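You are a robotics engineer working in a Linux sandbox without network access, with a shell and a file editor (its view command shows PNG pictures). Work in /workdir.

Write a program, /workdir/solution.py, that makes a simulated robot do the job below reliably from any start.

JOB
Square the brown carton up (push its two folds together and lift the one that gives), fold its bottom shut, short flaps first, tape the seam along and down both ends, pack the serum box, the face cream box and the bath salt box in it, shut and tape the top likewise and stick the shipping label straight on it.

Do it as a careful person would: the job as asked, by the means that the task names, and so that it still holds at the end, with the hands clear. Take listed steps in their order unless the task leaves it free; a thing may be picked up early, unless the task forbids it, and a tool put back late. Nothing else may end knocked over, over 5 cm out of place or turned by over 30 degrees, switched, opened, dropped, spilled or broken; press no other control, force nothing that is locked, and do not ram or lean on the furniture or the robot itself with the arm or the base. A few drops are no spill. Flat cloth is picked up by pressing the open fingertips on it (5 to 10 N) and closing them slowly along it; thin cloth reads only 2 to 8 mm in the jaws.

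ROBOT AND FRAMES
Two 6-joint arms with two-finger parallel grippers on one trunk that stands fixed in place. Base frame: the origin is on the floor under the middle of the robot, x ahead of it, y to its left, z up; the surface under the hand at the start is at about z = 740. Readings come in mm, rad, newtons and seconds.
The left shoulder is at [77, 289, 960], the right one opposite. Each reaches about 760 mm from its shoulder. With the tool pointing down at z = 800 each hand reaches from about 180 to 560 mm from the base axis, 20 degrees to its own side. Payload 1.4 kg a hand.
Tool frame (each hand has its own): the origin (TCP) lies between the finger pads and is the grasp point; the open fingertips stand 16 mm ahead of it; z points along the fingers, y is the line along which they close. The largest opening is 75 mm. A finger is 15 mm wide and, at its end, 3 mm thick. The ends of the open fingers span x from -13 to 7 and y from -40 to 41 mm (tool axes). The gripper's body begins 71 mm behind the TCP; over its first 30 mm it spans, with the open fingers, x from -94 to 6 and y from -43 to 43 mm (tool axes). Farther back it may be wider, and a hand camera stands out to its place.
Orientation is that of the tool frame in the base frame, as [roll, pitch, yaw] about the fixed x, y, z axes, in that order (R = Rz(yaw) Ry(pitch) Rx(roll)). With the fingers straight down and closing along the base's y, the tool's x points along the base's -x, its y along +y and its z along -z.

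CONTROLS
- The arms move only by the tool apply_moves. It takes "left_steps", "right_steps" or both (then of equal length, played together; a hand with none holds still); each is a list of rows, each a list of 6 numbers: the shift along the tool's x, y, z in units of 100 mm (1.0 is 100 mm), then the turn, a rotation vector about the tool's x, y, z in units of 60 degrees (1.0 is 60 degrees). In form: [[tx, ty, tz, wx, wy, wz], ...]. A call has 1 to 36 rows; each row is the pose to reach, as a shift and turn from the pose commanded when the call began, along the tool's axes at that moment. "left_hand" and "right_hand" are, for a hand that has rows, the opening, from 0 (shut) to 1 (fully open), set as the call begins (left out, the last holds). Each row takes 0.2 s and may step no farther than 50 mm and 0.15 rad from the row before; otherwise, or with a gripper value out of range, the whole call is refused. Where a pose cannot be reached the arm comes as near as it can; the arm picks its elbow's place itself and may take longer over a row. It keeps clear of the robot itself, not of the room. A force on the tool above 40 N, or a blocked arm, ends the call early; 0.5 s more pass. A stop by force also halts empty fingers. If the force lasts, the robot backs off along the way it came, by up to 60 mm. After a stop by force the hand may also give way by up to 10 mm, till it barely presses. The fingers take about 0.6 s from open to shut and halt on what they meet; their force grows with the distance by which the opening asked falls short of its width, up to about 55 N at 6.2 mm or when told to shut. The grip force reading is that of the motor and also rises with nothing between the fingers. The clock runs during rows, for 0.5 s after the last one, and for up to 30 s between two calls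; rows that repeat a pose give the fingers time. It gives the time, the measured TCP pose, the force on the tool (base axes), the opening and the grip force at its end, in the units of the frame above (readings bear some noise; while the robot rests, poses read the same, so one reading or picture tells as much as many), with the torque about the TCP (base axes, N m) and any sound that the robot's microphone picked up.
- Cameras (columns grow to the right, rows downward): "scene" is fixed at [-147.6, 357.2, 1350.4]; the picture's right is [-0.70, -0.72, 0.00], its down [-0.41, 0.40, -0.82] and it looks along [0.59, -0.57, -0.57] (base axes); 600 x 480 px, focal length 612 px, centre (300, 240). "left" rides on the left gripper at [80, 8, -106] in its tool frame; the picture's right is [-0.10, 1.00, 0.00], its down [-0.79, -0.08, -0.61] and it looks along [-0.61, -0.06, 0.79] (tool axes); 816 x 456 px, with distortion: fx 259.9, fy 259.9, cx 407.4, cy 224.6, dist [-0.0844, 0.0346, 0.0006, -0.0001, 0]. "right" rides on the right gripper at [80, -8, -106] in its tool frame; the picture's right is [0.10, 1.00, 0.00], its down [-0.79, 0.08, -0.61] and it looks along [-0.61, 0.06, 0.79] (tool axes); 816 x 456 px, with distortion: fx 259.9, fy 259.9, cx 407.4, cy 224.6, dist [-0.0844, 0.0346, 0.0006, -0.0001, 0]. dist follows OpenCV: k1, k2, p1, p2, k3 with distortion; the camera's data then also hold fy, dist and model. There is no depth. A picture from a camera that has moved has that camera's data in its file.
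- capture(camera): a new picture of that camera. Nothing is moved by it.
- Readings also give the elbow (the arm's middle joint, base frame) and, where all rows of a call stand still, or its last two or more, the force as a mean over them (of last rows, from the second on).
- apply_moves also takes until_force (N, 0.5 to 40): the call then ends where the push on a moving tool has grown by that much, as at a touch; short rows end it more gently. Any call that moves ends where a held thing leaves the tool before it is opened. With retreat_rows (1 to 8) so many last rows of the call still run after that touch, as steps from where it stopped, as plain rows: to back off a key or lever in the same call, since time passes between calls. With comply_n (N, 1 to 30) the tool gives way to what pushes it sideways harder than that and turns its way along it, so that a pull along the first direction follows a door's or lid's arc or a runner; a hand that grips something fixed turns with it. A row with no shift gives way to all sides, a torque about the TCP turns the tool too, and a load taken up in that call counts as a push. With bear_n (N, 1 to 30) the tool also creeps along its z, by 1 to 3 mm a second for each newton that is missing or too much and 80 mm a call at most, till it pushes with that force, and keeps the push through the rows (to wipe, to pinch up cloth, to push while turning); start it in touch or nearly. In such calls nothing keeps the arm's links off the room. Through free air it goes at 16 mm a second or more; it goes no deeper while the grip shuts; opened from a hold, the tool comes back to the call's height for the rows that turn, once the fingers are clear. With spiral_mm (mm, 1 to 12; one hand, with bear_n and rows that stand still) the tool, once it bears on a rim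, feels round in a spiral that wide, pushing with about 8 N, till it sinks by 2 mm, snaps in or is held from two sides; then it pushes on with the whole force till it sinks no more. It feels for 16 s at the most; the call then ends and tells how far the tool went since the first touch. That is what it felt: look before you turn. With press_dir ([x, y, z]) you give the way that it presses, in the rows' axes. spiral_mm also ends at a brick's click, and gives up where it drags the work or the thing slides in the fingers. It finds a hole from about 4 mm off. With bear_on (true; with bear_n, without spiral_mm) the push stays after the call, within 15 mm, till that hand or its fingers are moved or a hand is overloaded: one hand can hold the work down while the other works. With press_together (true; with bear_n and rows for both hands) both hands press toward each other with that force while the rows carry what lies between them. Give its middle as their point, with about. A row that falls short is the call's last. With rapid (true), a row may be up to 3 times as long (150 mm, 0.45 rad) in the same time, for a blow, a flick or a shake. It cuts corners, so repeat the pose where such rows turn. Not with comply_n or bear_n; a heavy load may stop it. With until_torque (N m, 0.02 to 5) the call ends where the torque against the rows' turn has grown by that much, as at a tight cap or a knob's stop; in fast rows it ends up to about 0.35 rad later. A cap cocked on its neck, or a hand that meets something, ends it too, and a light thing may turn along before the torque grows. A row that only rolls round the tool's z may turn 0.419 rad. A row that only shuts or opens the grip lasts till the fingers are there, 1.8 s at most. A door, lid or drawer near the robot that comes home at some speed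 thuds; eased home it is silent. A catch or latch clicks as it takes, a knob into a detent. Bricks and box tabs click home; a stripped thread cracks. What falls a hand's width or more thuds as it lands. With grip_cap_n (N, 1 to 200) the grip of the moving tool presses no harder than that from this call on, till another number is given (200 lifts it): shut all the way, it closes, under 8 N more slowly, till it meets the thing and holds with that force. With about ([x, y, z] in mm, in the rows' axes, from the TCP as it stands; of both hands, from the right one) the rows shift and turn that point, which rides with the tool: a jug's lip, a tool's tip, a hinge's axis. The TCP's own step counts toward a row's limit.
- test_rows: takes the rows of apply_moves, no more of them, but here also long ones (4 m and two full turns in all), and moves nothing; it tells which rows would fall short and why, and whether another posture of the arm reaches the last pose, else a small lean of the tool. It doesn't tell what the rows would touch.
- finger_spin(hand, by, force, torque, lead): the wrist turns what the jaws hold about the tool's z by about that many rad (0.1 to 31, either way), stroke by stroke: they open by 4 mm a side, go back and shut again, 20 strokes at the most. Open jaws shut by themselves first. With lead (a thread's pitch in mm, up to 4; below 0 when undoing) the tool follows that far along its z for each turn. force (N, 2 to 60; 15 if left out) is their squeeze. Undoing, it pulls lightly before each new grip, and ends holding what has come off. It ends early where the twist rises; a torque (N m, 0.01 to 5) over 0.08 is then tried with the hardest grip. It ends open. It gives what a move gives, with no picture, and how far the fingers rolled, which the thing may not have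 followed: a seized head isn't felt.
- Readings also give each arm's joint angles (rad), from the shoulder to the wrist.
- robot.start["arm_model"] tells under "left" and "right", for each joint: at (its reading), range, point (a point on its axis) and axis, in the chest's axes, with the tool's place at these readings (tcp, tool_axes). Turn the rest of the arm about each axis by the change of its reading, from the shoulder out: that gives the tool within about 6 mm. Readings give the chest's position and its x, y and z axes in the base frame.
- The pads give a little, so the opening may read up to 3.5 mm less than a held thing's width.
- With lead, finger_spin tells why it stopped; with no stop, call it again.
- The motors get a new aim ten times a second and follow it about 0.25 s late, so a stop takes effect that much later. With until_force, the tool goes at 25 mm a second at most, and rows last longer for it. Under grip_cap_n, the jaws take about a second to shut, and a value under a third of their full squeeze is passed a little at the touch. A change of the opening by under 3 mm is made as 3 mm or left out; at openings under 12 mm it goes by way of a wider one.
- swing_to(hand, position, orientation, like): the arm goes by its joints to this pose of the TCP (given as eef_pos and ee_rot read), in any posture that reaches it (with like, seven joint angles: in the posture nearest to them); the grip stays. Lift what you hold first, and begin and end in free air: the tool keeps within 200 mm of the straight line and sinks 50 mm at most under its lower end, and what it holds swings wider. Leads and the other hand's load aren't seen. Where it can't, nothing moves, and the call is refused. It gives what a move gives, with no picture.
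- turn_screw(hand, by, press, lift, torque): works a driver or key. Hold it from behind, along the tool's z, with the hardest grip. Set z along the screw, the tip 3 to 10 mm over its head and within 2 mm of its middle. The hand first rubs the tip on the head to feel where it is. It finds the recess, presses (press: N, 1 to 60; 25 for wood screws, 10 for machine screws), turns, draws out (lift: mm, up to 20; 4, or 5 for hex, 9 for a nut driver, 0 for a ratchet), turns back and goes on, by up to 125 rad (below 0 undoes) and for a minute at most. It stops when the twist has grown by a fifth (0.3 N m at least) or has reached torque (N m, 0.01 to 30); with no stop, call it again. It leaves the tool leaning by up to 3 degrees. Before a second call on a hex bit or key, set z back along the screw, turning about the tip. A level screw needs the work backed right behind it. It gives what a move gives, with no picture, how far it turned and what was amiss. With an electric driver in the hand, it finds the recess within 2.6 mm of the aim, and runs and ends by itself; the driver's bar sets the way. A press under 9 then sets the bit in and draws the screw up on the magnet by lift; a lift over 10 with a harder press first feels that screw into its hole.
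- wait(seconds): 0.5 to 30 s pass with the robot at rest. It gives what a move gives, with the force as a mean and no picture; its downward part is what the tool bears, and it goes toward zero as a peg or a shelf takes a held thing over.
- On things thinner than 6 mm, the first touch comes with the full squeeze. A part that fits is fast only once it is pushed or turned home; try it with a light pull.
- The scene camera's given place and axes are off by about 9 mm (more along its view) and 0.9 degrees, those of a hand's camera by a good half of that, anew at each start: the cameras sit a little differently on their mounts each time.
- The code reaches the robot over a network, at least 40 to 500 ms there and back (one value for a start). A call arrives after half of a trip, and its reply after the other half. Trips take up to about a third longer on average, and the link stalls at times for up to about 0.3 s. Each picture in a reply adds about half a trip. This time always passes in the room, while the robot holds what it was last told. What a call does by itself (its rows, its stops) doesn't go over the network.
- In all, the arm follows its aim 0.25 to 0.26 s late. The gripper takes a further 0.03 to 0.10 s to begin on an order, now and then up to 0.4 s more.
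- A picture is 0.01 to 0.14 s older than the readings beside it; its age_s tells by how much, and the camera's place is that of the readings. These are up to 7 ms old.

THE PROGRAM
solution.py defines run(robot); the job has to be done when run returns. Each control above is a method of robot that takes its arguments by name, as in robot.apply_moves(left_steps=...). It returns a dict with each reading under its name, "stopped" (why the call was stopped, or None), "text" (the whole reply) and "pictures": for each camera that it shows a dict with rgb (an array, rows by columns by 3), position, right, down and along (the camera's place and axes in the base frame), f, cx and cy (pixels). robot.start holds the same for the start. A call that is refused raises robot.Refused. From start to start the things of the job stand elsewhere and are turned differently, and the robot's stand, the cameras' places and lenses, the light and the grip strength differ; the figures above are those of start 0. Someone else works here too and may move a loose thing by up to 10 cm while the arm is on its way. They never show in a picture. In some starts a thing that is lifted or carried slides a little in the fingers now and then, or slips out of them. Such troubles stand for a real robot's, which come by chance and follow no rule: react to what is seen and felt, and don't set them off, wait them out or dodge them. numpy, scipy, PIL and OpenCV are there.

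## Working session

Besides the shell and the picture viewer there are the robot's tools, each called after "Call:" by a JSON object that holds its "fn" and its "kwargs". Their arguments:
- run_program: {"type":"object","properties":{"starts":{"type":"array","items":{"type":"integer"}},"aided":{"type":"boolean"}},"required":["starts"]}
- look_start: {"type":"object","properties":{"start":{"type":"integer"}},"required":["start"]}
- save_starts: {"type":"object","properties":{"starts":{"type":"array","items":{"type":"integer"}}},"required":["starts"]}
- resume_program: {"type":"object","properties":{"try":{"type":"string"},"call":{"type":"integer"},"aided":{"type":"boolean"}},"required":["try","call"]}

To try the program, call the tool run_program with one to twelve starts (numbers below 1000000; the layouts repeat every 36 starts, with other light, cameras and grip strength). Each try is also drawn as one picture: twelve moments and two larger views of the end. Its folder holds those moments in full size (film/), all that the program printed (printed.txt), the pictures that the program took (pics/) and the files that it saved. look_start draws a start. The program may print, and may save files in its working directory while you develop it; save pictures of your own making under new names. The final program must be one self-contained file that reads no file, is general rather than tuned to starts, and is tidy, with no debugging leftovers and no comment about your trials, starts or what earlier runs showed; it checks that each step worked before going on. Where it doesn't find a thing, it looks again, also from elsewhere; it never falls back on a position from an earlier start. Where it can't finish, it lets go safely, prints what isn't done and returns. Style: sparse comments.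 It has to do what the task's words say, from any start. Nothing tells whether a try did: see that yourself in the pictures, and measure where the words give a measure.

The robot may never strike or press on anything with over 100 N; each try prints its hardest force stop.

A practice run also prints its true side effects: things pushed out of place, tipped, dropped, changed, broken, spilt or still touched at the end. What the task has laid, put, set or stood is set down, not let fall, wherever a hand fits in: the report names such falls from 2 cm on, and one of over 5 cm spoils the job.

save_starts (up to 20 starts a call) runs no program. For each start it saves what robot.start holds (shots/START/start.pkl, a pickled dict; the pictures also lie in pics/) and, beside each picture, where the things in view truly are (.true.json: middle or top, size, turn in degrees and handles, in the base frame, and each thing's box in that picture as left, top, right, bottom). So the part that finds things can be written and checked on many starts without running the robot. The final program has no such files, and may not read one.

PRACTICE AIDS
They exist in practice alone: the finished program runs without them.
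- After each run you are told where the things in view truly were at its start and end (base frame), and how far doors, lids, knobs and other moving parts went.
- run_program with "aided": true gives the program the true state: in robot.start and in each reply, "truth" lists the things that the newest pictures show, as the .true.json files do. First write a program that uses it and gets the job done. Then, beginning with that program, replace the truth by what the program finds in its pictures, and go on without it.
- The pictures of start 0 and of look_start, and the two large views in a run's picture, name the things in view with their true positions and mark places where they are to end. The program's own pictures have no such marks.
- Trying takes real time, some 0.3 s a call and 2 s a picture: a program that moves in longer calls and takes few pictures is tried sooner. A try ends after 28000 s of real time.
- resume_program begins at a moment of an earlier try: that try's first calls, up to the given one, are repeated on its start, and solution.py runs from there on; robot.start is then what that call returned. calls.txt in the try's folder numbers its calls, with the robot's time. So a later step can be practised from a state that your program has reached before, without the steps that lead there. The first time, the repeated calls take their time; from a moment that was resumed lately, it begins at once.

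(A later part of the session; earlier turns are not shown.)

```bash
cd /workdir; cat lib/b2_cam.py lib/b3_find.py
```

```text
from b_motion import *


# ---------------------------------------------------------------- the hand cameras

def nudge(x):
    return pose(x[:3], Rotation.from_rotvec(x[3:6]).as_matrix())


def pick_pixels(image, uv):
    flat = uv.reshape(len(uv), -1, 2).astype(np.float32)
    return cv2.remap(image, flat, None, cv2.INTER_LINEAR).reshape(uv.shape[:-1] + image.shape[2:])


class View:
    """A hand camera's picture, with the arms as they stood."""

    def __init__(self, picture, arm, other):
        self.rgb, self.arm, self.q, self.opening = picture["rgb"], arm, arm.q, arm.opening
        self.log = cv2.GaussianBlur(np.log(self.rgb.astype(np.float32) + 8), (0, 0), 0.8)
        self.K = np.array([[picture["f"], 0, picture["cx"]], [0, picture.get("fy", picture["f"]), picture["cy"]], [0, 0, 1.0]])
        self.dist = np.array(picture.get("dist", np.zeros(5)), float)
        self.blockers, self.outlines = other.balls(other.q), False
        self.place(arm.at @ arm.mount)

    def place(self, T):
        """Sets the camera's pose and masks both hands."""
        self.T, self.eye = T, T[:3, 3]
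        mask = np.zeros(self.rgb.shape[:2], np.uint8)
        B = hand_balls(self.opening)[:, :3]
        body = np.array([[x, y, z] for x in (-60, 8) for y in (-38, 38) for z in (-75, -105)])
        for part in (B[0:22:2], B[1:22:2], body):
            cv2.fillConvexPoly(mask, cv2.convexHull(self.pixels(put(inv(self.arm.mount), part)).astype(np.int32)), 1)
        mask |= cv2.dilate(mask, np.ones((91, 91))) & (self.rgb[..., 0] < 92)
        for *centre, radius in self.blockers:
            ray = put(inv(T), centre)
            if ray[2] > max(radius + 15, 0.4 * np.linalg.norm(ray)):
                rim = ray + (radius + 10) * heading(np.arange(0, 360, 45)) @ frame(ray, Y + 0.01).T
                cv2.fillConvexPoly(mask, self.pixels(rim).astype(np.int32), 1)
        mask[[0, -1]] = mask[:, [0, -1]] = 1
        self.free = 1 - cv2.dilate(mask, np.ones((9, 9)))

    def pixels(self, local):
        n = np.clip(local[..., :2] / np.maximum(local[..., 2:], 1e-3), -3, 3)
        r2 = dot(n, n)[..., None]
        k1, k2, p1, p2, _ = self.dist
        n = n * (1 + k1 * r2 + k2 * r2 * r2 + 2 * (n @ [p2, p1])[..., None]) + r2 * [p2, p1]
        return n * self.K.diagonal()[:2] + self.K[:2, 2]

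    def project(self, P):
        return self.pixels((P - self.eye) @ self.T[:3, :3])

    def local_rays(self, uv):
        n = cv2.undistortPointsIter(np.asarray(uv, float).reshape(-1, 1, 2), self.K, self.dist, None, None, (3, 20, 1e-6))
        return unit(np.c_[n.reshape(-1, 2), np.ones(len(n))])

    def filtered(self, kind):
        """The view without dark print ("plain"), or with colour alone ("tint"), which shows only outlines."""
        view = copy.copy(self)
        if kind == "plain":
            view.log = cv2.morphologyEx(self.log, cv2.MORPH_CLOSE, cv2.getStructuringElement(cv2.MORPH_ELLIPSE, (9, 9)))
        if kind == "tint":
            view.log, view.outlines = 1.5 * (self.log - self.log.mean(-1, keepdims=True)), True
        return view

    def shows(self, P, solids=(), own=()):
        """Which points lie in the picture and behind neither a hand nor a solid."""
        seen = (pick_pixels(self.free, self.project(P)) > 0) & ((P - self.eye) @ self.T[:3, 2] > 20)
        for i, (T, half) in enumerate([*own, *solids]):
            eye, way = put(inv(T), self.eye), (P - self.eye) @ T[:3, :3] + 1e-9
            ends = np.sort([(-half - eye) / way, (half - eye) / way], 0)
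            first, last = ends[0].max(-1), ends[1].min(-1)
            behind = (first > 1 - 6 / np.linalg.norm(way, axis=-1)) & (i >= len(own) or not self.outlines)
            seen &= (first > last) | (last < 0) | behind
        return seen

    def edges_near(self, P, D, reach):
        """For pieces P +- D of a model's edges: the likeliest edge pixel within reach mm, its normal and strength."""
        uv, along = self.project(P), (self.project(P + D) - self.project(P - D)) / 2
        normal = unit(along[:, ::-1] * [-1, 1] + 1e-9)
        across = np.maximum(reach * self.K[0, 0] / np.linalg.norm(P - self.eye, axis=1), 2.5)[:, None] * np.linspace(-1, 1, 25)
        grid = uv[:, None, None] + across[..., None, None] * normal[:, None, None] + np.linspace(-0.8, 0.8, 5)[:, None] * along[:, None, None]
        step = np.linalg.norm((pick_pixels(self.log, grid + normal[:, None, None]) - pick_pixels(self.log, grid - normal[:, None, None])).mean(2), axis=-1)
        before, here, after = step[:, :-2], step[:, 1:-1], step[:, 2:]
        worth = (here >= before) * (here > after) * here / (here + 0.12)
        k, rows = np.argmax(worth * np.exp(-0.7 * np.linspace(-1, 1, 23) ** 2), 1), np.arange(len(P))
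        peak = np.clip(0.5 * (before - after) / np.minimum(before + after - 2 * here, -1e-6), -1, 1)[rows, k]
        return uv + ((k - 11 + peak) * across[:, 13])[:, None] * normal, normal, worth[rows, k]

    def from_above(self, xs, ys, z, solids=()):
        """The picture on a level plane, as (red, blue, brightness) against the table's colour, and where it is valid."""
        P = np.stack(np.broadcast_arrays(xs[:, None], ys[None], z), -1).astype(np.float32)
        steep = self.eye[2] - z > 0.4 * np.linalg.norm(P - self.eye, axis=-1)
        colour = (pick_pixels(self.log, self.project(P)) - self.arm.wood) @ np.array([[1, 0, 0], [-1, -1, 1], [0, 1, 0]], np.float32)
        return colour, self.shows(P, solids) & steep


def features(view):
    grey = cv2.cvtColor(view.rgb, cv2.COLOR_RGB2GRAY)
    points, codes = cv2.SIFT_create(1500, contrastThreshold=0.01, edgeThreshold=12).detectAndCompute(grey, view.free)
    return view.local_rays([k.pt for k in points]), np.sqrt(codes / codes.sum(1, keepdims=True))


def skewness(a, b, t):
    """By what angle rays a and b, from eyes t apart, miss each other, and its weight."""
    at, bt = np.cross(a, t), np.cross(b, t)
    weight = 1 / np.sqrt(dot(at, at) + dot(bt, bt) + 100.0)
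    return dot(a, bt) * weight, weight


def meeting(a, b, t):
    """How far along the rays a and b they come nearest."""
    c = dot(a, b)
    return np.stack([dot(a, t) - c * dot(b, t), c * dot(a, t) - dot(b, t)]) / np.maximum(1 - c * c, 1e-6)


class Calibration:
    """Joint offsets, arm bases and camera mounts, from features that the views share."""

    SPREAD = np.r_[[0.035] * 6, 8, 8, 8, 0.01, 0.01, 1e-4, 7, 7, 7, 0.01, 0.01, 0.01]
    SLACK = np.r_[[0.7] * 3, [0.0015] * 3]

    def __init__(self, views):
        self.views, self.features = views, [features(v) for v in views]
        self.x = np.zeros(36 + 6 * len(views))
        self.spread = np.r_[self.SPREAD, self.SPREAD, np.tile(self.SLACK, len(views))]

    def arm_model(self, hand, x):
        x, at = x[18 * HANDS.index(hand):][:18], pose(root(hand))
        return at @ nudge(x[6:12]) @ inv(at), x[:6], nominal_mount(hand) @ nudge(x[12:])

    def poses(self, x):
        model = {h: self.arm_model(h, x) for h in HANDS}
        T = np.array([model[v.arm.hand][0] @ fk(v.arm.hand, v.q + model[v.arm.hand][1]) @ model[v.arm.hand][2] for v in self.views])
        slack = x[36:].reshape(-1, 6)
        return pose(T[:, :3, 3] + slack[:, :3], Rotation.from_rotvec(slack[:, 3:]).as_matrix() @ T[:, :3, :3])

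    def match(self, gate, ratio):
        T, found = self.poses(self.x), []
        for i, j in itertools.combinations(range(len(T)), 2):
            (a, A), (b, B) = self.features[i], self.features[j]
            like = A @ B.T
            k = like.argmax(1)
            rows = np.arange(len(k))
            mutual, best = like.argmax(0)[k] == rows, like[rows, k]
            like[rows, k] = 0
            a, b = a, b[k]
            wa, wb, t = a @ T[i, :3, :3].T, b @ T[j, :3, :3].T, T[j, :3, 3] - T[i, :3, 3]
            far = meeting(wa, wb, t)
            keep = mutual & (1 - best < ratio ** 2 * (1 - like.max(1))) & (np.abs(skewness(wa, wb, t)[0]) < gate)
            keep &= ((far > 60) & (far < 2500)).all(0) | (dot(wa, wb) > np.cos(gate))
            found.append(np.c_[np.tile([i, j], (keep.sum(), 1)), a[keep], b[keep]])
        found = np.concatenate(found)
        self.i, self.j, self.a, self.b = found[:, 0].astype(int), found[:, 1].astype(int), found[:, 2:5], found[:, 5:]

    def rays(self, T):
        return spun(T[self.i], self.a), spun(T[self.j], self.b), T[self.j, :3, 3] - T[self.i, :3, 3]

    def step(self, scale):
        T, n = self.poses(self.x), len(self.views)
        a, b, t = self.rays(T)
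        self.miss, weight = skewness(a, b, t)
        shift = np.cross(a, b)
        J = np.zeros((len(a), n, 6))
        rows = np.arange(len(a))
        J[rows, self.i] = np.c_[-shift, np.cross(a, np.cross(b, t))] * weight[:, None]
        J[rows, self.j] = np.c_[shift, np.cross(b, np.cross(t, a))] * weight[:, None]
        trust = 1 / (1 + (self.miss / scale) ** 2) / max(scale, 0.004)
        J = J.reshape(len(a), -1) * trust[:, None]
        moved = np.array([self.poses(self.x + 1e-5 * e) for e in np.eye(len(self.x))[:36]])
        D = np.concatenate([moved[..., :3, 3] - T[:, :3, 3], rotvec(moved[..., :3, :3] @ np.swapaxes(T[:, :3, :3], 1, 2))], -1)
        D = np.r_[D.reshape(36, -1) / 1e-5, np.eye(6 * n)]
        self.x -= np.linalg.solve(D @ (J.T @ J) @ D.T + np.diag(self.spread ** -2), D @ (J.T @ (self.miss * trust)) + self.x / self.spread ** 2)

    def solve(self):
        self.match(0.2, 0.75)
        for scale in np.geomspace(0.06, 0.003, 16):
            self.step(scale)
        self.match(0.012, 0.85)
        for scale in (0.005, 0.004, 0.003, 0.003, 0.002, 0.002):
            self.step(scale)

    def apply(self, level=np.eye(4)):
        """Hands the result, moved by level, to the arms and views. Gives the points that were seen well."""
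        T = level @ self.poses(self.x)
        for view, camera in zip(self.views, T):
            base, view.arm.offset, view.arm.mount = self.arm_model(view.arm.hand, self.x)
            view.arm.base = level @ base
            view.place(camera)
        a, b, t = self.rays(T)
        far = meeting(a, b, t)
        good = (np.abs(self.miss) < 0.003) & (far.min(0) > 60) & (far.max(0) < 3000 * np.linalg.norm(np.cross(a, b), axis=1))
        return (T[self.i, :3, 3] + far[0][:, None] * a)[good]
from b2_cam import *


# ---------------------------------------------------------------- finding things

TINTS = dict(teal=(-0.72, 0.2), pink=(0.16, 0.33), yellow=(-0.04, -0.47), white=(-0.15, 0.22), red=(0.69, 0.2))


def placed(p, z=TABLE):
    p = np.asarray(p, float)
    return pose(p[..., :3] * [1, 1, 0] + z * Z, rot(Z, p[..., 2]))


def loop(points):
    return np.stack([points, np.roll(points, 1, 0)], 1)


def rectangle(x0, x1, y0, y1, z):
    return loop(np.array([[x0, y0, z], [x1, y0, z], [x1, y1, z], [x0, y1, z]], float))


def circle(x, y, z, radius):
    return loop([x, y, z] + radius / 0.987 * heading(np.arange(0, 360, 22.5)))


def block(x0, x1, y0, y1, z0, z1):
    """The edges and the solid of a cuboid."""
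    top, foot = rectangle(x0, x1, y0, y1, z1), rectangle(x0, x1, y0, y1, z0)
    low, high = np.array([x0, y0, z0]), np.array([x1, y1, z1])
    return np.r_[top, np.stack([top[:, 0], foot[:, 0]], 1), foot], box((low + high) / 2, np.eye(3), (high - low) / 2 - 0.5)


def patch(tint, weight, xs, ys, z):
    return [(tint, weight / len(xs) / len(ys), x, y, z) for x in xs for y in ys]


def carried(T, edges, solids):
    return put(T, edges), [(T @ S, half) for S, half in solids]


class Shape:
    """A rigid thing on the table: its edges, its solids and its coloured patches. Its state is (x, y, yaw)."""

    spread = np.array([30.0, 30, 20])

    def __init__(self, edges, solids=(), patches=(), period=360, look=None):
        self.edges, self.solids, self.patches, self.period, self.look = np.array(edges, float), solids, patches, period, look

    def model(self, p):
        return carried(placed(p), self.edges, self.solids)


def pieces(edges, counts=None):
    """Edges cut into pieces: their middles, their half vectors, and how many each edge gave."""
    way = edges[:, 1] - edges[:, 0]
    counts = np.ceil(np.linalg.norm(way, axis=1) / 22).astype(int) if counts is None else counts
    edge = np.repeat(np.arange(len(edges)), counts)
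    at = (np.arange(len(edge)) - (np.cumsum(counts) - counts)[edge] + 0.5) / counts[edge]
    return edges[edge, 0] + at[:, None] * way[edge], (way / counts[:, None] / 2)[edge], counts


def fit(views, model, p, spread, solids=(), reaches=(12, 8, 5, 3.5)):
    """Moves a model's edges onto those in the pictures. Gives its state, the share that was found, and their number."""
    start = p = np.array(p, float)
    counts = pieces(model(p)[0])[2]
    for reach in reaches:
        edges, own = model(p)
        P, D, _ = pieces(edges, counts)
        moved = np.array([pieces(model(p + 0.01 * e)[0], counts)[0] for e in np.diag(spread)])
        rows = []
        for v in views:
            seen = v.shows(P, solids, own)
            if seen.any():
                at, normal, worth = v.edges_near(P[seen], D[seen], reach)
                mm = np.linalg.norm(P[seen] - v.eye, axis=1) / v.K[0, 0]
                miss = dot(v.project(P[seen]) - at, normal) * mm
                slope = (dot(v.project(moved[:, seen]) - at, normal) * mm - miss) / 0.01
                rows.append(np.c_[miss, worth, np.hypot(0.7 * mm, 1.0), slope.T])
        if not rows:
            return start, 0.0, 0
        rows = np.concatenate(rows)
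        (miss, worth, noise), J, step = rows[:, :3].T, rows[:, 3:], np.zeros(len(p))
        for _ in range(5):
            weight = worth / noise ** 2 / (1 + ((miss + J @ step) / (0.3 * reach)) ** 2) ** 2
            step = -np.linalg.solve(J.T * weight @ J + np.eye(len(p)), J.T @ (weight * miss) + (p - start) / spread)
        p = p + step * spread
    found = np.minimum(worth / 0.4, 1) * np.exp(-0.5 * ((miss + J @ step) / noise) ** 2)
    return p, found.mean(), len(found)


def top_view(views, xs, ys, z, tints=()):
    """Means over the views, on a level plane: each tint's likelihood, and the edges as (cos, sin) of twice their angle."""
    total, count = 0.0, 0.0
    for v in views:
        colour, valid = v.from_above(xs, ys, z)
        gx, gy = np.gradient(colour, axis=(0, 1))
        strength = np.sqrt(dot(gx, gx) + dot(gy, gy))
        layers = [k / (strength + 1e-3) / (strength + 0.04) for k in (dot(gx, gx) - dot(gy, gy), 2 * dot(gx, gy))]
        for tint in tints:
            off = np.maximum(colour[..., 2] + 0.8, 0) / 2 if tint == "dark" else np.linalg.norm(colour[..., :2] - np.float32(TINTS[tint]), axis=-1)
            layers.append(np.exp(-0.5 * (off / 0.13) ** 2))
        total, count = total + np.array(layers) * valid, count + valid
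    return [cv2.GaussianBlur(k.astype(np.float32), (0, 0), 1.5) for k in total / (count + 0.3)]


def search(views, shape, p, span, turn, best=3):
    """The likeliest states of a shape within span mm (in x and y) and turn degrees of p."""
    edges, solids = shape.model(p)
    P, D, _ = pieces(put(inv(placed(p)), edges))
    level = np.abs(unit(D)[:, 2]) < 0.1
    if isinstance(shape, Shape):
        level &= P[:, 2] > P[:, 2].max() - 12
    else:
        level &= np.any([v.shows(put(placed(p), P), solids) for v in views], 0)
    P, normal = P[level], np.arctan2(D[level, 0], -D[level, 1])
    tints = sorted({t[0] for t in shape.patches})
    spots = np.r_[P, np.reshape([t[2:] for t in shape.patches], (-1, 3))]
    heights = spots[:, 2].max() - 10 * np.round((spots[:, 2].max() - spots[:, 2]) / 10 - 0.25)
    res, size = 2.5, np.linalg.norm(spots[:, :2], axis=1).max(initial=0)
    border, (nx, ny) = int(size / res) + 2, (np.broadcast_to(span, 2) / res).astype(int)
    xs, ys = (p[i] + res * np.arange(-n - border, n + border + 1) for i, n in enumerate((nx, ny)))
    maps = {z: top_view(views, xs, ys, TABLE + z, tints) for z in set(heights)}
    turn = min(turn, shape.period / 2)
    yaws = p[2] + np.linspace(-turn, turn, 2 * int(np.radians(turn) * size / 7) + 3)
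    score = np.zeros((len(yaws), 2 * nx + 1, 2 * ny + 1), np.float32)
    for total, yaw in zip(score, yaws):
        cells = np.round(spots @ rot(Z, yaw).T / res).astype(int) + border
        terms = [[(0, np.cos(a) / len(P)), (1, np.sin(a) / len(P))] for a in 2 * (normal + np.radians(yaw))]
        terms += [[(2 + tints.index(t[0]), t[1])] for t in shape.patches]
        for (i, j, _), z, term in zip(cells, heights, terms):
            for layer, weight in term:
                total += np.float32(weight) * maps[z][layer][i:i + 2 * nx + 1, j:j + 2 * ny + 1]
    found = []
    for _ in range(best):
        k, i, j = np.unravel_index(score.argmax(), score.shape)
        found.append((np.r_[xs[i + border], ys[j + border], yaws[k], p[3:]], score[k, i, j]))
        score[np.abs(wrap(yaws - yaws[k], shape.period)) < 12, max(i - 5, 0):i + 6, max(j - 5, 0):j + 7] = -1
    return found


SIZES = {"serum box": np.array([110.0, 38, 38]), "bath salt box": np.array([85.0, 50, 32]), "face cream box": np.array([56.0, 56, 41])}


def box_shape(name, tint):
    a, b, h = SIZES[name] * [0.5, 0.5, 1]
    edges, solid = block(-a, a, -b, b, 0, h)
    patches = patch(tint, 1, np.linspace(6 - a, a - 6, 6), np.linspace(6 - b, b - 6, 4), h)
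    patches += patch(tint, -0.5, [-a - 22, a + 22], [-b, 0, b], h) + patch(tint, -0.5, [-a, 0, a], [-b - 22, b + 22], h)
    return Shape(edges, [solid], patches, 90 if a == b else 180, "tint")


def flat_shape():
    edges = [[[260, -50, 12], [260, 50, 12]], [[-110, -50, 5], [-110, 50, 5]]]
    for s in (-1, 1):
        edges += [[[44, 126 * s, 12], [256, 126 * s, 12]], [[-106, 122 * s, 5], [36, 122 * s, 11]], [[43, 55 * s, 12], [43, 124 * s, 12]],
                  [[37, 55 * s, 11], [37, 120 * s, 11]], [[257, 55 * s, 12], [257, 124 * s, 12]], [[-107, 55 * s, 5], [-107, 120 * s, 5]]]
    return Shape(edges)


def gun_shape():
    edges, solid = block(-152, -32.5, -28.5, -6, 12.5, 45.5)
    patches = patch("red", 0.6, [18, 37, 56], [-11, 8, 27], 52) + patch("red", 0.6, range(-145, -35, 15), [-25, -9], 29)
    return Shape(np.r_[circle(37.3, 7.8, 52, 37), circle(37.3, 7.8, 52, 54), edges], [solid],
                 patches + patch("red", -0.5, range(-145, -35, 15), [-45, 11], 29), 360, "tint")


def label_shape(z=75, dark=0.3):
    """Its x points from the free end into the dark feeder."""
    patches = patch("white", 1 - dark, range(-50, 51, 20), [-33, -11, 11, 33], z) + patch("dark", dark, range(-15, 16, 15), [-48, 48], z)
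    return Shape(rectangle(-57, 57, -38, 38, z), [], patches, 180, "plain")


SHAPES = {"flat carton": flat_shape(), "gun": gun_shape(), "label": label_shape(), "serum box": box_shape("serum box", "teal"),
          "bath salt box": box_shape("bath salt box", "yellow"), "face cream box": box_shape("face cream box", "pink")}

SURVEY = np.radians([[-18, 8, 90, 77, 88, -18], [48, -7, 147, 45, 145, -54], [15, 44, 69, 69, 125, -108], [19, 2, 125, 33, 59, -100],
                     [-53, 3, 141, 49, 27, 103], [5, 43, 74, 64, 55, 109], [27, -7, 155, -26, 88, 99], [3, 14, 80, 64, 91, 3],
                     [28, 17, 79, 73, 96, 28]])
OUTLINES = {"flat carton": ([75, 0, 6], [185, 126, 6]), "gun": ([0, 0, 28], [155, 65, 28]), "label": ([14, 0, 38], [74, 60, 38]),
            **{name: (size * Z / 2, size / 2) for name, size in SIZES.items()}}


def outline(name, p):
    middle, half = OUTLINES[name]
    return placed(p) @ pose(middle), np.array(half, float)


def find(views, name, near, span, turn, solids=()):
    """A thing's state, and how well the pictures bear it out."""
    shape = SHAPES[name]
    plain = [v.filtered(shape.look) for v in views]
    p, score = search(views if shape.look == "tint" else plain, shape, np.array(near, float), span, turn, 1)[0]
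    p, share, count = max((fit(plain, shape.model, p + d * Z, shape.spread, solids, (10, 7, 5, 3.5)) for d in (0, -4, 4)), key=lambda f: f[1])
    if name == "label":
        p[2] = wrap(p[2], 180)
    return p, share, count, score


def balance(views):
    """Takes each camera's colour of the table."""
    xs, ys = np.arange(300, 700, 10.0), np.arange(-500, 200, 10.0)
    for arm in {v.arm for v in views}:
        seen = [colour[valid] for colour, valid in (v.from_above(xs, ys, TABLE) for v in views if v.arm is arm)]
        red, blue, green = np.median([np.median(c, 0) for c in seen if len(c) > 100], 0)
        arm.wood = arm.wood + np.float32([red + green, green, blue + green])


def levelling(views, places):
    """The move of the whole calibration that puts the things on a level table at its height."""
    tilt = lambda x: pose([450, -150, TABLE + x[0]], rot(X, x[1]) @ rot(Y, x[2])) @ pose([-450, 150, -TABLE])

    def model(x):
        edges, solids = zip(*(SHAPES[name].model(p) for name, p in zip(places, x[3:].reshape(-1, 3))))
        return carried(tilt(x), np.concatenate(edges), itertools.chain(*solids))

    x = fit(views, model, np.r_[0, 0, 0, np.ravel(list(places.values()))], np.r_[8, 0.6, 0.6, [10] * 3 * len(places)], (), (10, 7, 5, 3.5, 3.5))[0]
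    return inv(tilt(x))


def front_edge(views):
    """The x of the table's edge toward the robot."""
    xs, ys = np.arange(120, 380, 2.0), np.arange(-600, 300, 2.0)
    across = top_view(views, xs, ys, TABLE)[0]
    slopes = np.linspace(-0.06, 0.06, 25)
    score = np.array([pick_pixels(across, np.stack(np.broadcast_arrays(np.arange(len(ys)), np.arange(len(xs))[:, None] + k * ys / 2), -1)).mean(1) for k in slopes])
    return xs[score.max(0).argmax()]


def clutter(views, cloud, known, edge):
    """Boxes round whatever else stands on the table."""
    res = 5.0
    xs, ys = np.arange(edge + 20, 1000, res), np.arange(-750, 600, res)
    tiles = [v.from_above(xs, ys, TABLE + 10, [(T, half * [1.1, 1.1, 2.2]) for T, half in known]) for v in views]
    odd = sum(valid * (np.linalg.norm(c[..., :2], axis=-1) > 0.13) for c, valid in tiles) / (sum(valid for _, valid in tiles) + 1) > 0.55
    cells = np.stack(np.broadcast_arrays(xs[:, None], ys[None], TABLE + 5, 25.0), -1)[..., None, :]
    odd = cv2.morphologyEx((odd & (clearance(cells, known) > 0)).astype(np.uint8), cv2.MORPH_OPEN, np.ones((3, 3)))
    count, labels = cv2.connectedComponents(cv2.morphologyEx(odd, cv2.MORPH_CLOSE, np.ones((5, 5))))
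    boxes = []
    for k in range(1, count):
        if (labels == k).sum() * res ** 2 > 9000:
            (x, y), size, yaw = cv2.minAreaRect(cells[labels == k][:, 0, :2].astype(np.float32))
            T, half = box([x, y, TABLE], rot(Z, yaw), np.r_[np.array(size) / 2 + 5, 400])
            heights = cloud[box_gap(np.c_[cloud, 0 * cloud[:, 0]], T, half) < 0, 2] - TABLE
            half[2] = max(90, 1.3 * np.percentile(heights, 90) if len(heights) > 20 else 0)
            boxes.append((T, half))
    return boxes
```

```bash
cd /workdir; cat lib/b4_carton.py lib/b5_look.py lib/c_flaps.py
```

```text
from b3_find import *


# ---------------------------------------------------------------- the carton

ON_FLAPS, ON_BOTTOM = TABLE + 177, TABLE + 103


class Carton:
    """The carton standing on the table. Its upper flaps are L, R (short) and F, B (long); 0 is upright, 90 shut."""

    period, patches = 180, ()
    spread = np.array([20.0, 20, 10, 3, 8, 8, 8, 8])

    def __init__(self, place, rim, **angles):
        self.rim, self.state = rim, np.r_[place[:3], 0.0, [angles.get(k, 0.0) for k in "LRFB"]]

    @property
    def state(self):
        return np.r_[self.centre, self.yaw, self.shear, [self.angle[k] for k in "LRFB"]]

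    @state.setter
    def state(self, p):
        self.centre, self.yaw, self.shear, self.angle = np.array(p[:2], float), p[2], p[3], dict(zip("LRFB", p[4:]))
        self.u, self.v, self.across = heading(self.yaw), heading(self.yaw + 90), heading(self.yaw + 90 - self.shear)

    def point(self, u, v, up=0.0):
        return np.r_[self.centre, self.rim + up] + u * self.u + v * self.v

    def hinge(self, name):
        """Middle of the hinge, the way out, and half the hinge's length."""
        sign = 1 if name in "RB" else -1
        if name in "LR":
            return self.point(111.7 * sign, 0, -4), sign * heading(self.yaw - self.shear), 73
        return self.point(0, 0) + 76.7 * sign * self.across, sign * self.v, 110

    def flap_axes(self, name, angle):
        """Direction from the hinge to the free edge, and the outer normal."""
        out, a = self.hinge(name)[1], np.radians(np.asarray(angle, float))[..., None]
        return np.cos(a) * Z - np.sin(a) * out, np.cos(a) * out + np.sin(a) * Z

    def flap(self, name, angle=None):
        at, _, half = self.hinge(name)
        d, n = self.flap_axes(name, self.angle[name] if angle is None else angle)
        return box(at + 37.5 * d, frame(n, d), [37.5, half, 2])

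    def wall(self, name):
        at, out, half = self.hinge(name)
        height = (at[2] - TABLE) / 2
        return box(at - height * Z, frame(out, Z), [height, half + 2, 2])

    def parts(self, but=""):
        return [self.wall(k) for k in "LRFB"] + [self.flap(k) for k in "LRFB" if k not in but]

    def bulk(self):
        top = self.rim + 75 * max(np.cos(np.radians(min(self.angle[k], 90))) for k in "LRFB")
        return [box(np.r_[self.centre, (top + TABLE) / 2], rot(Z, self.yaw), [113.5, 78.5, (top - TABLE) / 2])] + \
            [self.flap(k) for k in "LRFB" if self.angle[k] < -4]

    def middle(self):
        return self.point(0, 0)

    def model(self, p):
        c, edges = Carton(p, self.rim), []
        c.state = p
        for k in "FB" if min(self.angle["F"], self.angle["B"]) > 75 else "LRFB":
            at, out, half = c.hinge(k)
            d, n = c.flap_axes(k, c.angle[k])
            a, b = (at + 0.5 * n + s * (half - 2) * np.cross(Z, out) for s in (-1, 1))
            edges += [[a + 76 * d, b + 76 * d], [a + 6 * d, a + 76 * d], [b + 6 * d, b + 76 * d]]
            if self.angle[k] > 25:
                edges.append([a + out, b + out])
        feet = np.array([c.point(0, 0, TABLE + 1 - c.rim) + 113 * a * c.u + 78 * b * c.across for a, b in ((1, 1), (1, -1), (-1, -1), (-1, 1))])
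        return np.r_[edges, loop(feet), np.stack([feet, feet + (c.rim - TABLE - 4) * Z], 1)], c.parts()


class Lying(Carton):
    """The carton on its wall F, with its upper flaps toward the robot. Its centre is that of this wall."""

    def bulk(self):
        depth = self.rim - TABLE - 50.5
        lean = 78 * np.sin(np.radians(self.shear))
        return [box(np.r_[self.centre, TABLE + 79] + (depth - 126) / 2 * self.v + lean * self.u, rot(Z, self.yaw),
                    [113.5 + abs(lean), (depth + 126) / 2, 79])]

    def middle(self):
        return np.r_[self.centre, TABLE + 100] - 40 * self.v

    def model(self, p):
        laid = pose(78.5 * heading(90 - p[3])[[0, 2, 1]], rot(X, 90)) @ pose([0, 0, 50.5 - self.rim])
        return carried(placed(p) @ laid, *super().model(np.r_[0, 0, 0, p[3:]]))


def support(views, edges, solids, others):
    """How much the pictures speak for a model's edges."""
    P, D, _ = pieces(edges)
    total = 0.0
    for v in views:
        seen = v.shows(P, others, solids)
        if seen.any():
            at, normal, worth = v.edges_near(P[seen], D[seen], 5)
            miss = dot(v.project(P[seen]) - at, normal) * np.linalg.norm(P[seen] - v.eye, axis=1) / v.K[0, 0]
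            total += (np.minimum(worth / 0.4, 1) * np.exp(-0.5 * (miss / 2.5) ** 2) - 0.3).sum()
    return total


def follow(views, carton, span, turn, others=()):
    """The carton's state near its last one, the share of its edges that was found, and their number."""
    last = carton.state
    starts = [last] + [p for p, _ in search(views, carton, last, span, turn)]
    p = max((fit(views, carton.model, p, carton.spread, others, (12, 8, 5)) for p in starts), key=lambda f: f[1])[0]
    for e, reach in zip(np.eye(8)[3:], (12, 32, 32, 32, 32)):
        steps = np.linspace(-reach, reach, 17)
        p = p + e * max(steps, key=lambda d: support(views, *carton.model(p + d * e), others) - 0.06 * abs(d))
    return fit(views, carton.model, p, carton.spread, others, (7, 5, 3.5))
from b4_carton import *


# ---------------------------------------------------------------- looking

GAZE = unit([-0.3, 0.0, 0.95])
UNSEEN = [box([600, 0, TABLE], np.eye(3), [430, 1200, 100]), box([900, 0, 900], np.eye(3), [280, 1200, 200])]


def is_sure(name, share, count, score):
    return count > 8 and share > 0.33 and score > (0.27 if name == "flat carton" else 0.6)


class Finder(Mover):
    def __init__(self, robot):
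        super().__init__(robot)
        self.places, self.clutter, self.carton, self.edge = {}, [], None, 150.0

    def things(self, *but):
        return self.clutter + [outline(name, p) for name, p in self.places.items() if name not in but]

    def room(self, *but):
        return TOP + self.things(*but)

    def around(self, *but):
        return self.room(*but) + (self.carton.bulk() if self.carton else [])

    def reach(self, hand, T, opening=None):
        """One hand goes to T while the other makes way."""
        self.travel(self.around(), {} if opening is None else {hand: opening}, **{hand: T, OTHER[hand]: resting_pose(OTHER[hand])})

    def look(self, *hands):
        return [View(self.call("capture", camera=h)["pictures"][h], self.arms[h], self.arms[OTHER[h]]) for h in hands]

    def survey(self):
        """Looks the table over with both hands, calibrates the arms on these pictures and finds the things."""
        views = [View(self.robot.start["pictures"][h], self.arms[h], self.arms[OTHER[h]]) for h in HANDS]
        for q in SURVEY:
            self.travel(UNSEEN, **{h: fk(h, q) for h in HANDS})
            views += self.look(*HANDS)
        calibration = Calibration(views)
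        calibration.solve()
        calibration.apply()
        balance(views)
        found = {name: find(views, name, [450, -150, 0], (260, 560), 180) for name in SHAPES}
        cloud = calibration.apply(levelling(views, {name: f[0] for name, f in found.items() if name != "label" and f[1] > 0.25}))
        found = {name: find(views, name, f[0], 15, 5) for name, f in found.items()}
        self.places = {name: f[0] for name, f in found.items()}
        self.edge = front_edge(views)
        self.clutter = clutter(views, cloud, self.things(), self.edge)
        self.surveyed(found, views)  #D
        for name, (_, *marks) in found.items():
            if not is_sure(name, *marks):
                self.locate(name)

    def viewpoint(self, hand, target, far, other, slant, swing):
        side = unit(heading(bearing(root(hand) - target) + swing * SIDE[hand]) + slant * Z)
        R = POINTING[dot(POINTING @ GAZE, -side) > 0.8]
        scales = np.array([0.8, 1.0, 1.25])
        T = np.concatenate([pose(target - R @ (k * far * GAZE + nominal_mount(hand)[:3, 3]), R) for k in scales])
        w = Ways(self.arms[hand], T[:, None], self.arms[hand].width)
        w.bonus += 2.5 * dot(w.T[:, 0, :3, :3] @ GAZE, -side) - 0.5 * np.abs(w.T[:, 0, 2, 1]) - np.abs(np.log(scales))[w.index // len(R)]
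        w.margins["other"] = ball_gap(w.balls[:, 0], other) / 45
        return w.clear("room", self.around(), 35).best()[0]

    def sight(self, target, far, hands=HANDS, slant=1.2, swing=0.0):
        """Pictures of a point, taken from above."""
        goals = {h: resting_pose(h) for h in HANDS}
        for h in hands:
            other = self.arms[OTHER[h]]
            goals[h] = self.viewpoint(h, target, far, other.balls(other.solve(goals[other.hand])[0]), slant, swing)
        self.travel(self.around(), **goals)
        return self.look(*hands)

    def spot(self, name, views, span, turn=180):
        """Whether the pictures show a thing near its last place; if so, its place is renewed."""
        p, *marks = find(views, name, self.places[name], span, turn, self.carton.bulk() if self.carton else ())
        p, marks = self.spotted(name, views, span, turn, p, marks)  #D
        if is_sure(name, *marks):
            self.places[name] = p
        return is_sure(name, *marks)

    def locate(self, name):
        target = np.r_[self.places[name][:2], TABLE + 20]
        near = min(HANDS, key=lambda h: np.linalg.norm(target - root(h)))
        hands = HANDS if abs(target[1]) < 300 else [near]
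        for span, slant, swing in ((130, 1.8, 0), (200, 2.5, 50), (400, 1.0, -40)):
            if self.spot(name, self.sight(target, 330, hands, slant, swing), span):
                return self.places[name]
        raise Failed(f"the {name} is not to be seen")

    def approach(self, name, go, hands, slack=12.0):
        """Goes to a thing and makes sure that it still lies there."""
        last = self.places[name]
        go()
        if not self.spot(name, self.look(*hands), 25, 14):
            self.locate(name)
            go()
        p = self.places[name]
        if np.linalg.norm(p[:2] - last[:2]) + 1.5 * abs(wrap(p[2] - last[2], SHAPES[name].period)) > slack:
            raise Moved(f"the {name} has moved")

    def track(self):
        """Renews the carton's state."""
        c = self.carton
        for span, turn, slant, swing in ((50, 14, 1.2, 0), (140, 45, 1.6, 30), (200, 90, 0.9, -20)):
            views = self.sight(c.middle(), 340, HANDS, slant, swing)
            p, share, count = follow(views, c, span, turn, self.things())
            p, share, count = self.tracked(views, span, turn, p, share, count)  #D
            if share > 0.33 and count > 30:
                c.state = p
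                return
        raise Failed("the carton is not to be seen")

    def approach_carton(self, go, hands):
        """Goes to the carton and makes sure that it still stands there."""
        c, last = self.carton, self.carton.state
        moved = lambda p: np.linalg.norm(p[:2] - last[:2]) + 2 * abs(p[2] - last[2]) > 12
        go()
        views = self.look(*hands)
        p, share, count = fit(views, c.model, last, c.spread, self.things(), (8, 5, 3.5))
        p, share, count = self.confirmed(views, p, share, count)  #D
        if count > 12 and (share < 0.25 or moved(p)):
            self.track()
            if moved(c.state):
                raise Moved("the carton has moved")
            go()

    def withdraw(self):
        """Takes the empty hands back from whatever they touch."""
        free = [arm for arm in self.arms.values() if not len(arm.held)]
        for back in (0, 45):
            with contextlib.suppress(Stopped):
                goals = {arm.hand: arm.at @ pose([0, 0, -back]) for arm in free}
                goals = {h: shifted(T, 0.4 * back * Z) for h, T in goals.items() if self.arms[h].solve(shifted(T, 0.4 * back * Z))[1] > 0.02}
                grips = {arm.hand: min(arm.opening + 14, 75) for arm in free if not back}
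                if goals or grips:
                    self.go(mm=15, rows=3, grips=grips, options=dict(grip_cap_n=200), **goals)

    def persist(self, act, review, done=None, tries=4):
        """Repeats act, and after it review, until done (or until act runs through)."""
        for _ in range(tries):
            if done and done():
                return
            try:
                act()
                if not done:
                    return
            except Moved as why:
                trace('MOVED', str(why))  #D
                continue
            except Failed as why:
                trace('RETRY', str(why))  #D
                self.withdraw()
            review()
        if not (done and done()):
            raise Failed("it did not work in several tries")
from b5_look import *


# ---------------------------------------------------------------- the flaps

FOLDER = dict(L="left", B="left", R="right", F="right")
LONG_ANGLES = np.array([-3.0, 15, 30, 45, 65, 88])
SHORT_ANGLES = np.array([0.0, 25, 50, 75, 100, 128])


class Folder(Finder):
    def reach_flaps(self, opening, goals):
        grips, goals = dict.fromkeys(HANDS, opening), {FOLDER[k]: T for k, T in goals.items()}
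        self.approach_carton(lambda: self.travel(self.around(), grips, **goals), HANDS)

    def spread(self):
        """Bends both long flaps outward, so that the short ones pass between them."""
        c, ways = self.carton, {}
        for name in "BF":
            (at, out, _), first = c.hinge(name), max(c.angle[name], 0.0)
            angles = np.array([first, first, -38.0])
            d, n = c.flap_axes(name, angles)
            T = fingertip_paths(at + 56 * d - 2 * n, -n, facing=-0.25)
            T[:, 0, :3, 3] += 36 * Z - (18 + 0.3 * first) * out
            w = Ways(self.arms[FOLDER[name]], T).slope([c.flap(name, a) for a in angles[1:]], (1, 2), 0.3)
            ways[name] = w.clear("carton", c.parts(name), 15).clear("room", self.room(), 25)
        paths = dict(zip("BF", best_pair(ways["B"], ways["F"], (0, 1))))
        self.reach_flaps(0, {k: T[0] for k, T in paths.items()})
        out = {k: c.hinge(k)[1] for k in paths}
        self.go(mm=14, hold=3, **{FOLDER[k]: [shifted(T[0], -36 * Z), T[1], (T[2], 4.5 * out[k])] for k, T in paths.items()})
        self.show('spread')  #D
        self.go(**{FOLDER[k]: [shifted(T[1], -10 * out[k]), T[0]] for k, T in paths.items()})
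        c.angle.update(F=-10.0, B=-10.0)

    def short_ways(self, c):
        grid = np.array(list(itertools.product((-12, 0, 12, 24, 36), (-8, 0, 8, 16), (-12, -6, 0, 6, 12), (-14, 0, 14), (-34, -24))), float)
        first, final, pitch, twist, aside = grid.T
        ways = []
        for name in "LR":
            at, out, _ = c.hinge(name)
            d, n = c.flap_axes(name, SHORT_ANGLES)
            lean = first[:, None] + (final - first)[:, None] * SHORT_ANGLES / SHORT_ANGLES[-1]
            R = rot(Z, twist)[:, None] @ rot(np.cross(Z, out), lean) @ rot(out, pitch)[:, None] @ frame(-Z, -c.across)
            outward = np.sign(R[0, 0, :, 1] @ out)
            tips = np.tile(at + 55 * d + 3.5 * n, (len(grid), 1, 1))
            tips[:, -1] = at - 15 * out - 38 * Z - 29 * outward * R[:, -1, :, 1]
            w = Ways(self.arms[FOLDER[name]], pose(tips + aside[:, None, None] * c.across - R @ (TIP - 39 * outward * Y), R), 75)
            w.bonus -= 0.01 * (np.abs(twist) + np.abs(final) + 2 * np.maximum(-first, 0))[w.index]
            ways.append(w.clear("flaps", [c.flap(k, -12) for k in "FB"], 14).clear("room", self.room(), 25, [0, -1]))
        return ways

    def fold_short(self):
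        """Each open hand bends a short flap in with its inner finger, then pinches it toward its wall."""
        c = self.carton
        paths = dict(zip("LR", best_pair(*self.short_ways(c), (-3, -2))))
        normals = {k: c.flap_axes(k, SHORT_ANGLES)[1] for k in paths}
        push = np.interp(SHORT_ANGLES, [0, 25, 100, 128], [0, 3.2, 4.2, 3.5])[:, None]
        self.reach_flaps(75, {k: shifted(T[0], 22 * normals[k][0]) for k, T in paths.items()})
        self.go(mm=12, **{FOLDER[k]: list(zip(T, -push * normals[k])) + [(T[-1], -2 * Z)] for k, T in paths.items()})
        self.show('in')  #D
        self.go(grips=dict.fromkeys(HANDS, 17), hold=6, options=dict(grip_cap_n=200))
        self.show('pinched')  #D
        c.angle.update({k: 91.0 if self.arms[FOLDER[k]].opening < 28 else 72.0 for k in paths})
        self.go(grips=dict.fromkeys(HANDS, 75), hold=2)
        self.go(**{FOLDER[k]: [T[-2], shifted(T[1], 40 * Z)] for k, T in paths.items()})

    def long_ways(self, c):
        aside = dict(B=[-22, -22, -22, -22, -25, -30], F=[-16, -16, -16, -16, -13, -8])
        ways = []
        for name in "BF":
            at, out, _ = c.hinge(name)
            d, n = c.flap_axes(name, LONG_ANGLES)
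            turns = rot(np.cross(out, Z), np.array([0.1, 0.25, 0.4])[:, None] * (LONG_ANGLES - LONG_ANGLES[-1]))
            w = Ways(self.arms[FOLDER[name]], fingertip_paths(at + np.outer(aside[name], c.u) + 61 * d + 2 * n, n, turns, 0.05))
            w.bonus -= 0.6 * np.maximum(-w.T[:, 1, :3, 2] @ out - 0.45, 0)
            w.slope([c.flap(name, a) for a in LONG_ANGLES], range(len(LONG_ANGLES)))
            ways.append(w.clear("carton", c.parts("BF"), 12, first=4).clear("room", self.room(), 25, [0, -1]))
        return ways

    def fold_long(self):
        """Both hands crease the long flaps together, so that their pushes balance, in steps that take up their lag."""
        c = self.carton
        paths = dict(zip("BF", best_pair(*self.long_ways(c), (-3, -1))))
        self.reach_flaps(0, {k: shifted(T[0], (24 - 1.2 * min(c.angle[k], -5)) * c.hinge(k)[1]) for k, T in paths.items()})
        self.go(mm=14, **{FOLDER[k]: T[0] for k, T in paths.items()})
        now, force, normal = dict.fromkeys(paths, LONG_ANGLES[0]), dict.fromkeys(paths, 4.5), lambda k, angle: c.flap_axes(k, angle)[1]
        for _ in range(12):
            least = min(now.values())
            if least > LONG_ANGLES[-1] - 6:
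                break
            target = min(least + 16 + max(least - 35, 0) / 2, LONG_ANGLES[-1])
            at = np.interp(target, LONG_ANGLES, np.arange(len(LONG_ANGLES)) - 1e-6)
            aims = {k: blend(T[int(at)], T[int(at) + 1], at % 1) for k, T in paths.items()}
            self.go(mm=14, **{FOLDER[k]: (T, -force[k] * normal(k, (target + now[k]) / 2)) for k, T in aims.items()})
            for k, T in aims.items():
                arm = self.arms[FOLDER[k]]
                now[k] = target - np.degrees((put(arm.at, TIP) - put(T, TIP)) @ normal(k, target) / 60)
                force[k] = np.clip(-arm.exerted() @ normal(k, now[k]) + 0.5, 3, 11)
            self.show(f"{target:.0f} " + str({k: (round(now[k]), round(float(force[k]), 1)) for k in now}))  #D
        self.go(**{FOLDER[k]: [T[i] for i in (4, 3) if i <= at] + [shifted(T[min(2, int(at))], 35 * Z)] for k, T in paths.items()})
        c.angle.update({k: 0.5 * angle for k, angle in now.items()})

    def folded(self, names, least):
        return min(self.carton.angle[k] for k in names) > least

    def open_wide(self):
        self.persist(self.spread, self.track, lambda: max(self.carton.angle[k] for k in "FB") < -3)

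    def fold_flaps(self):
        def short():
            self.open_wide()
            self.fold_short()

        def long():
            if self.folded("F", 5) or self.folded("B", 5):
                short()
                self.track()
            self.fold_long()

        self.persist(short, self.track, lambda: self.folded("LR", 82))
        self.persist(long, self.track, lambda: self.folded("FB", 32))
```

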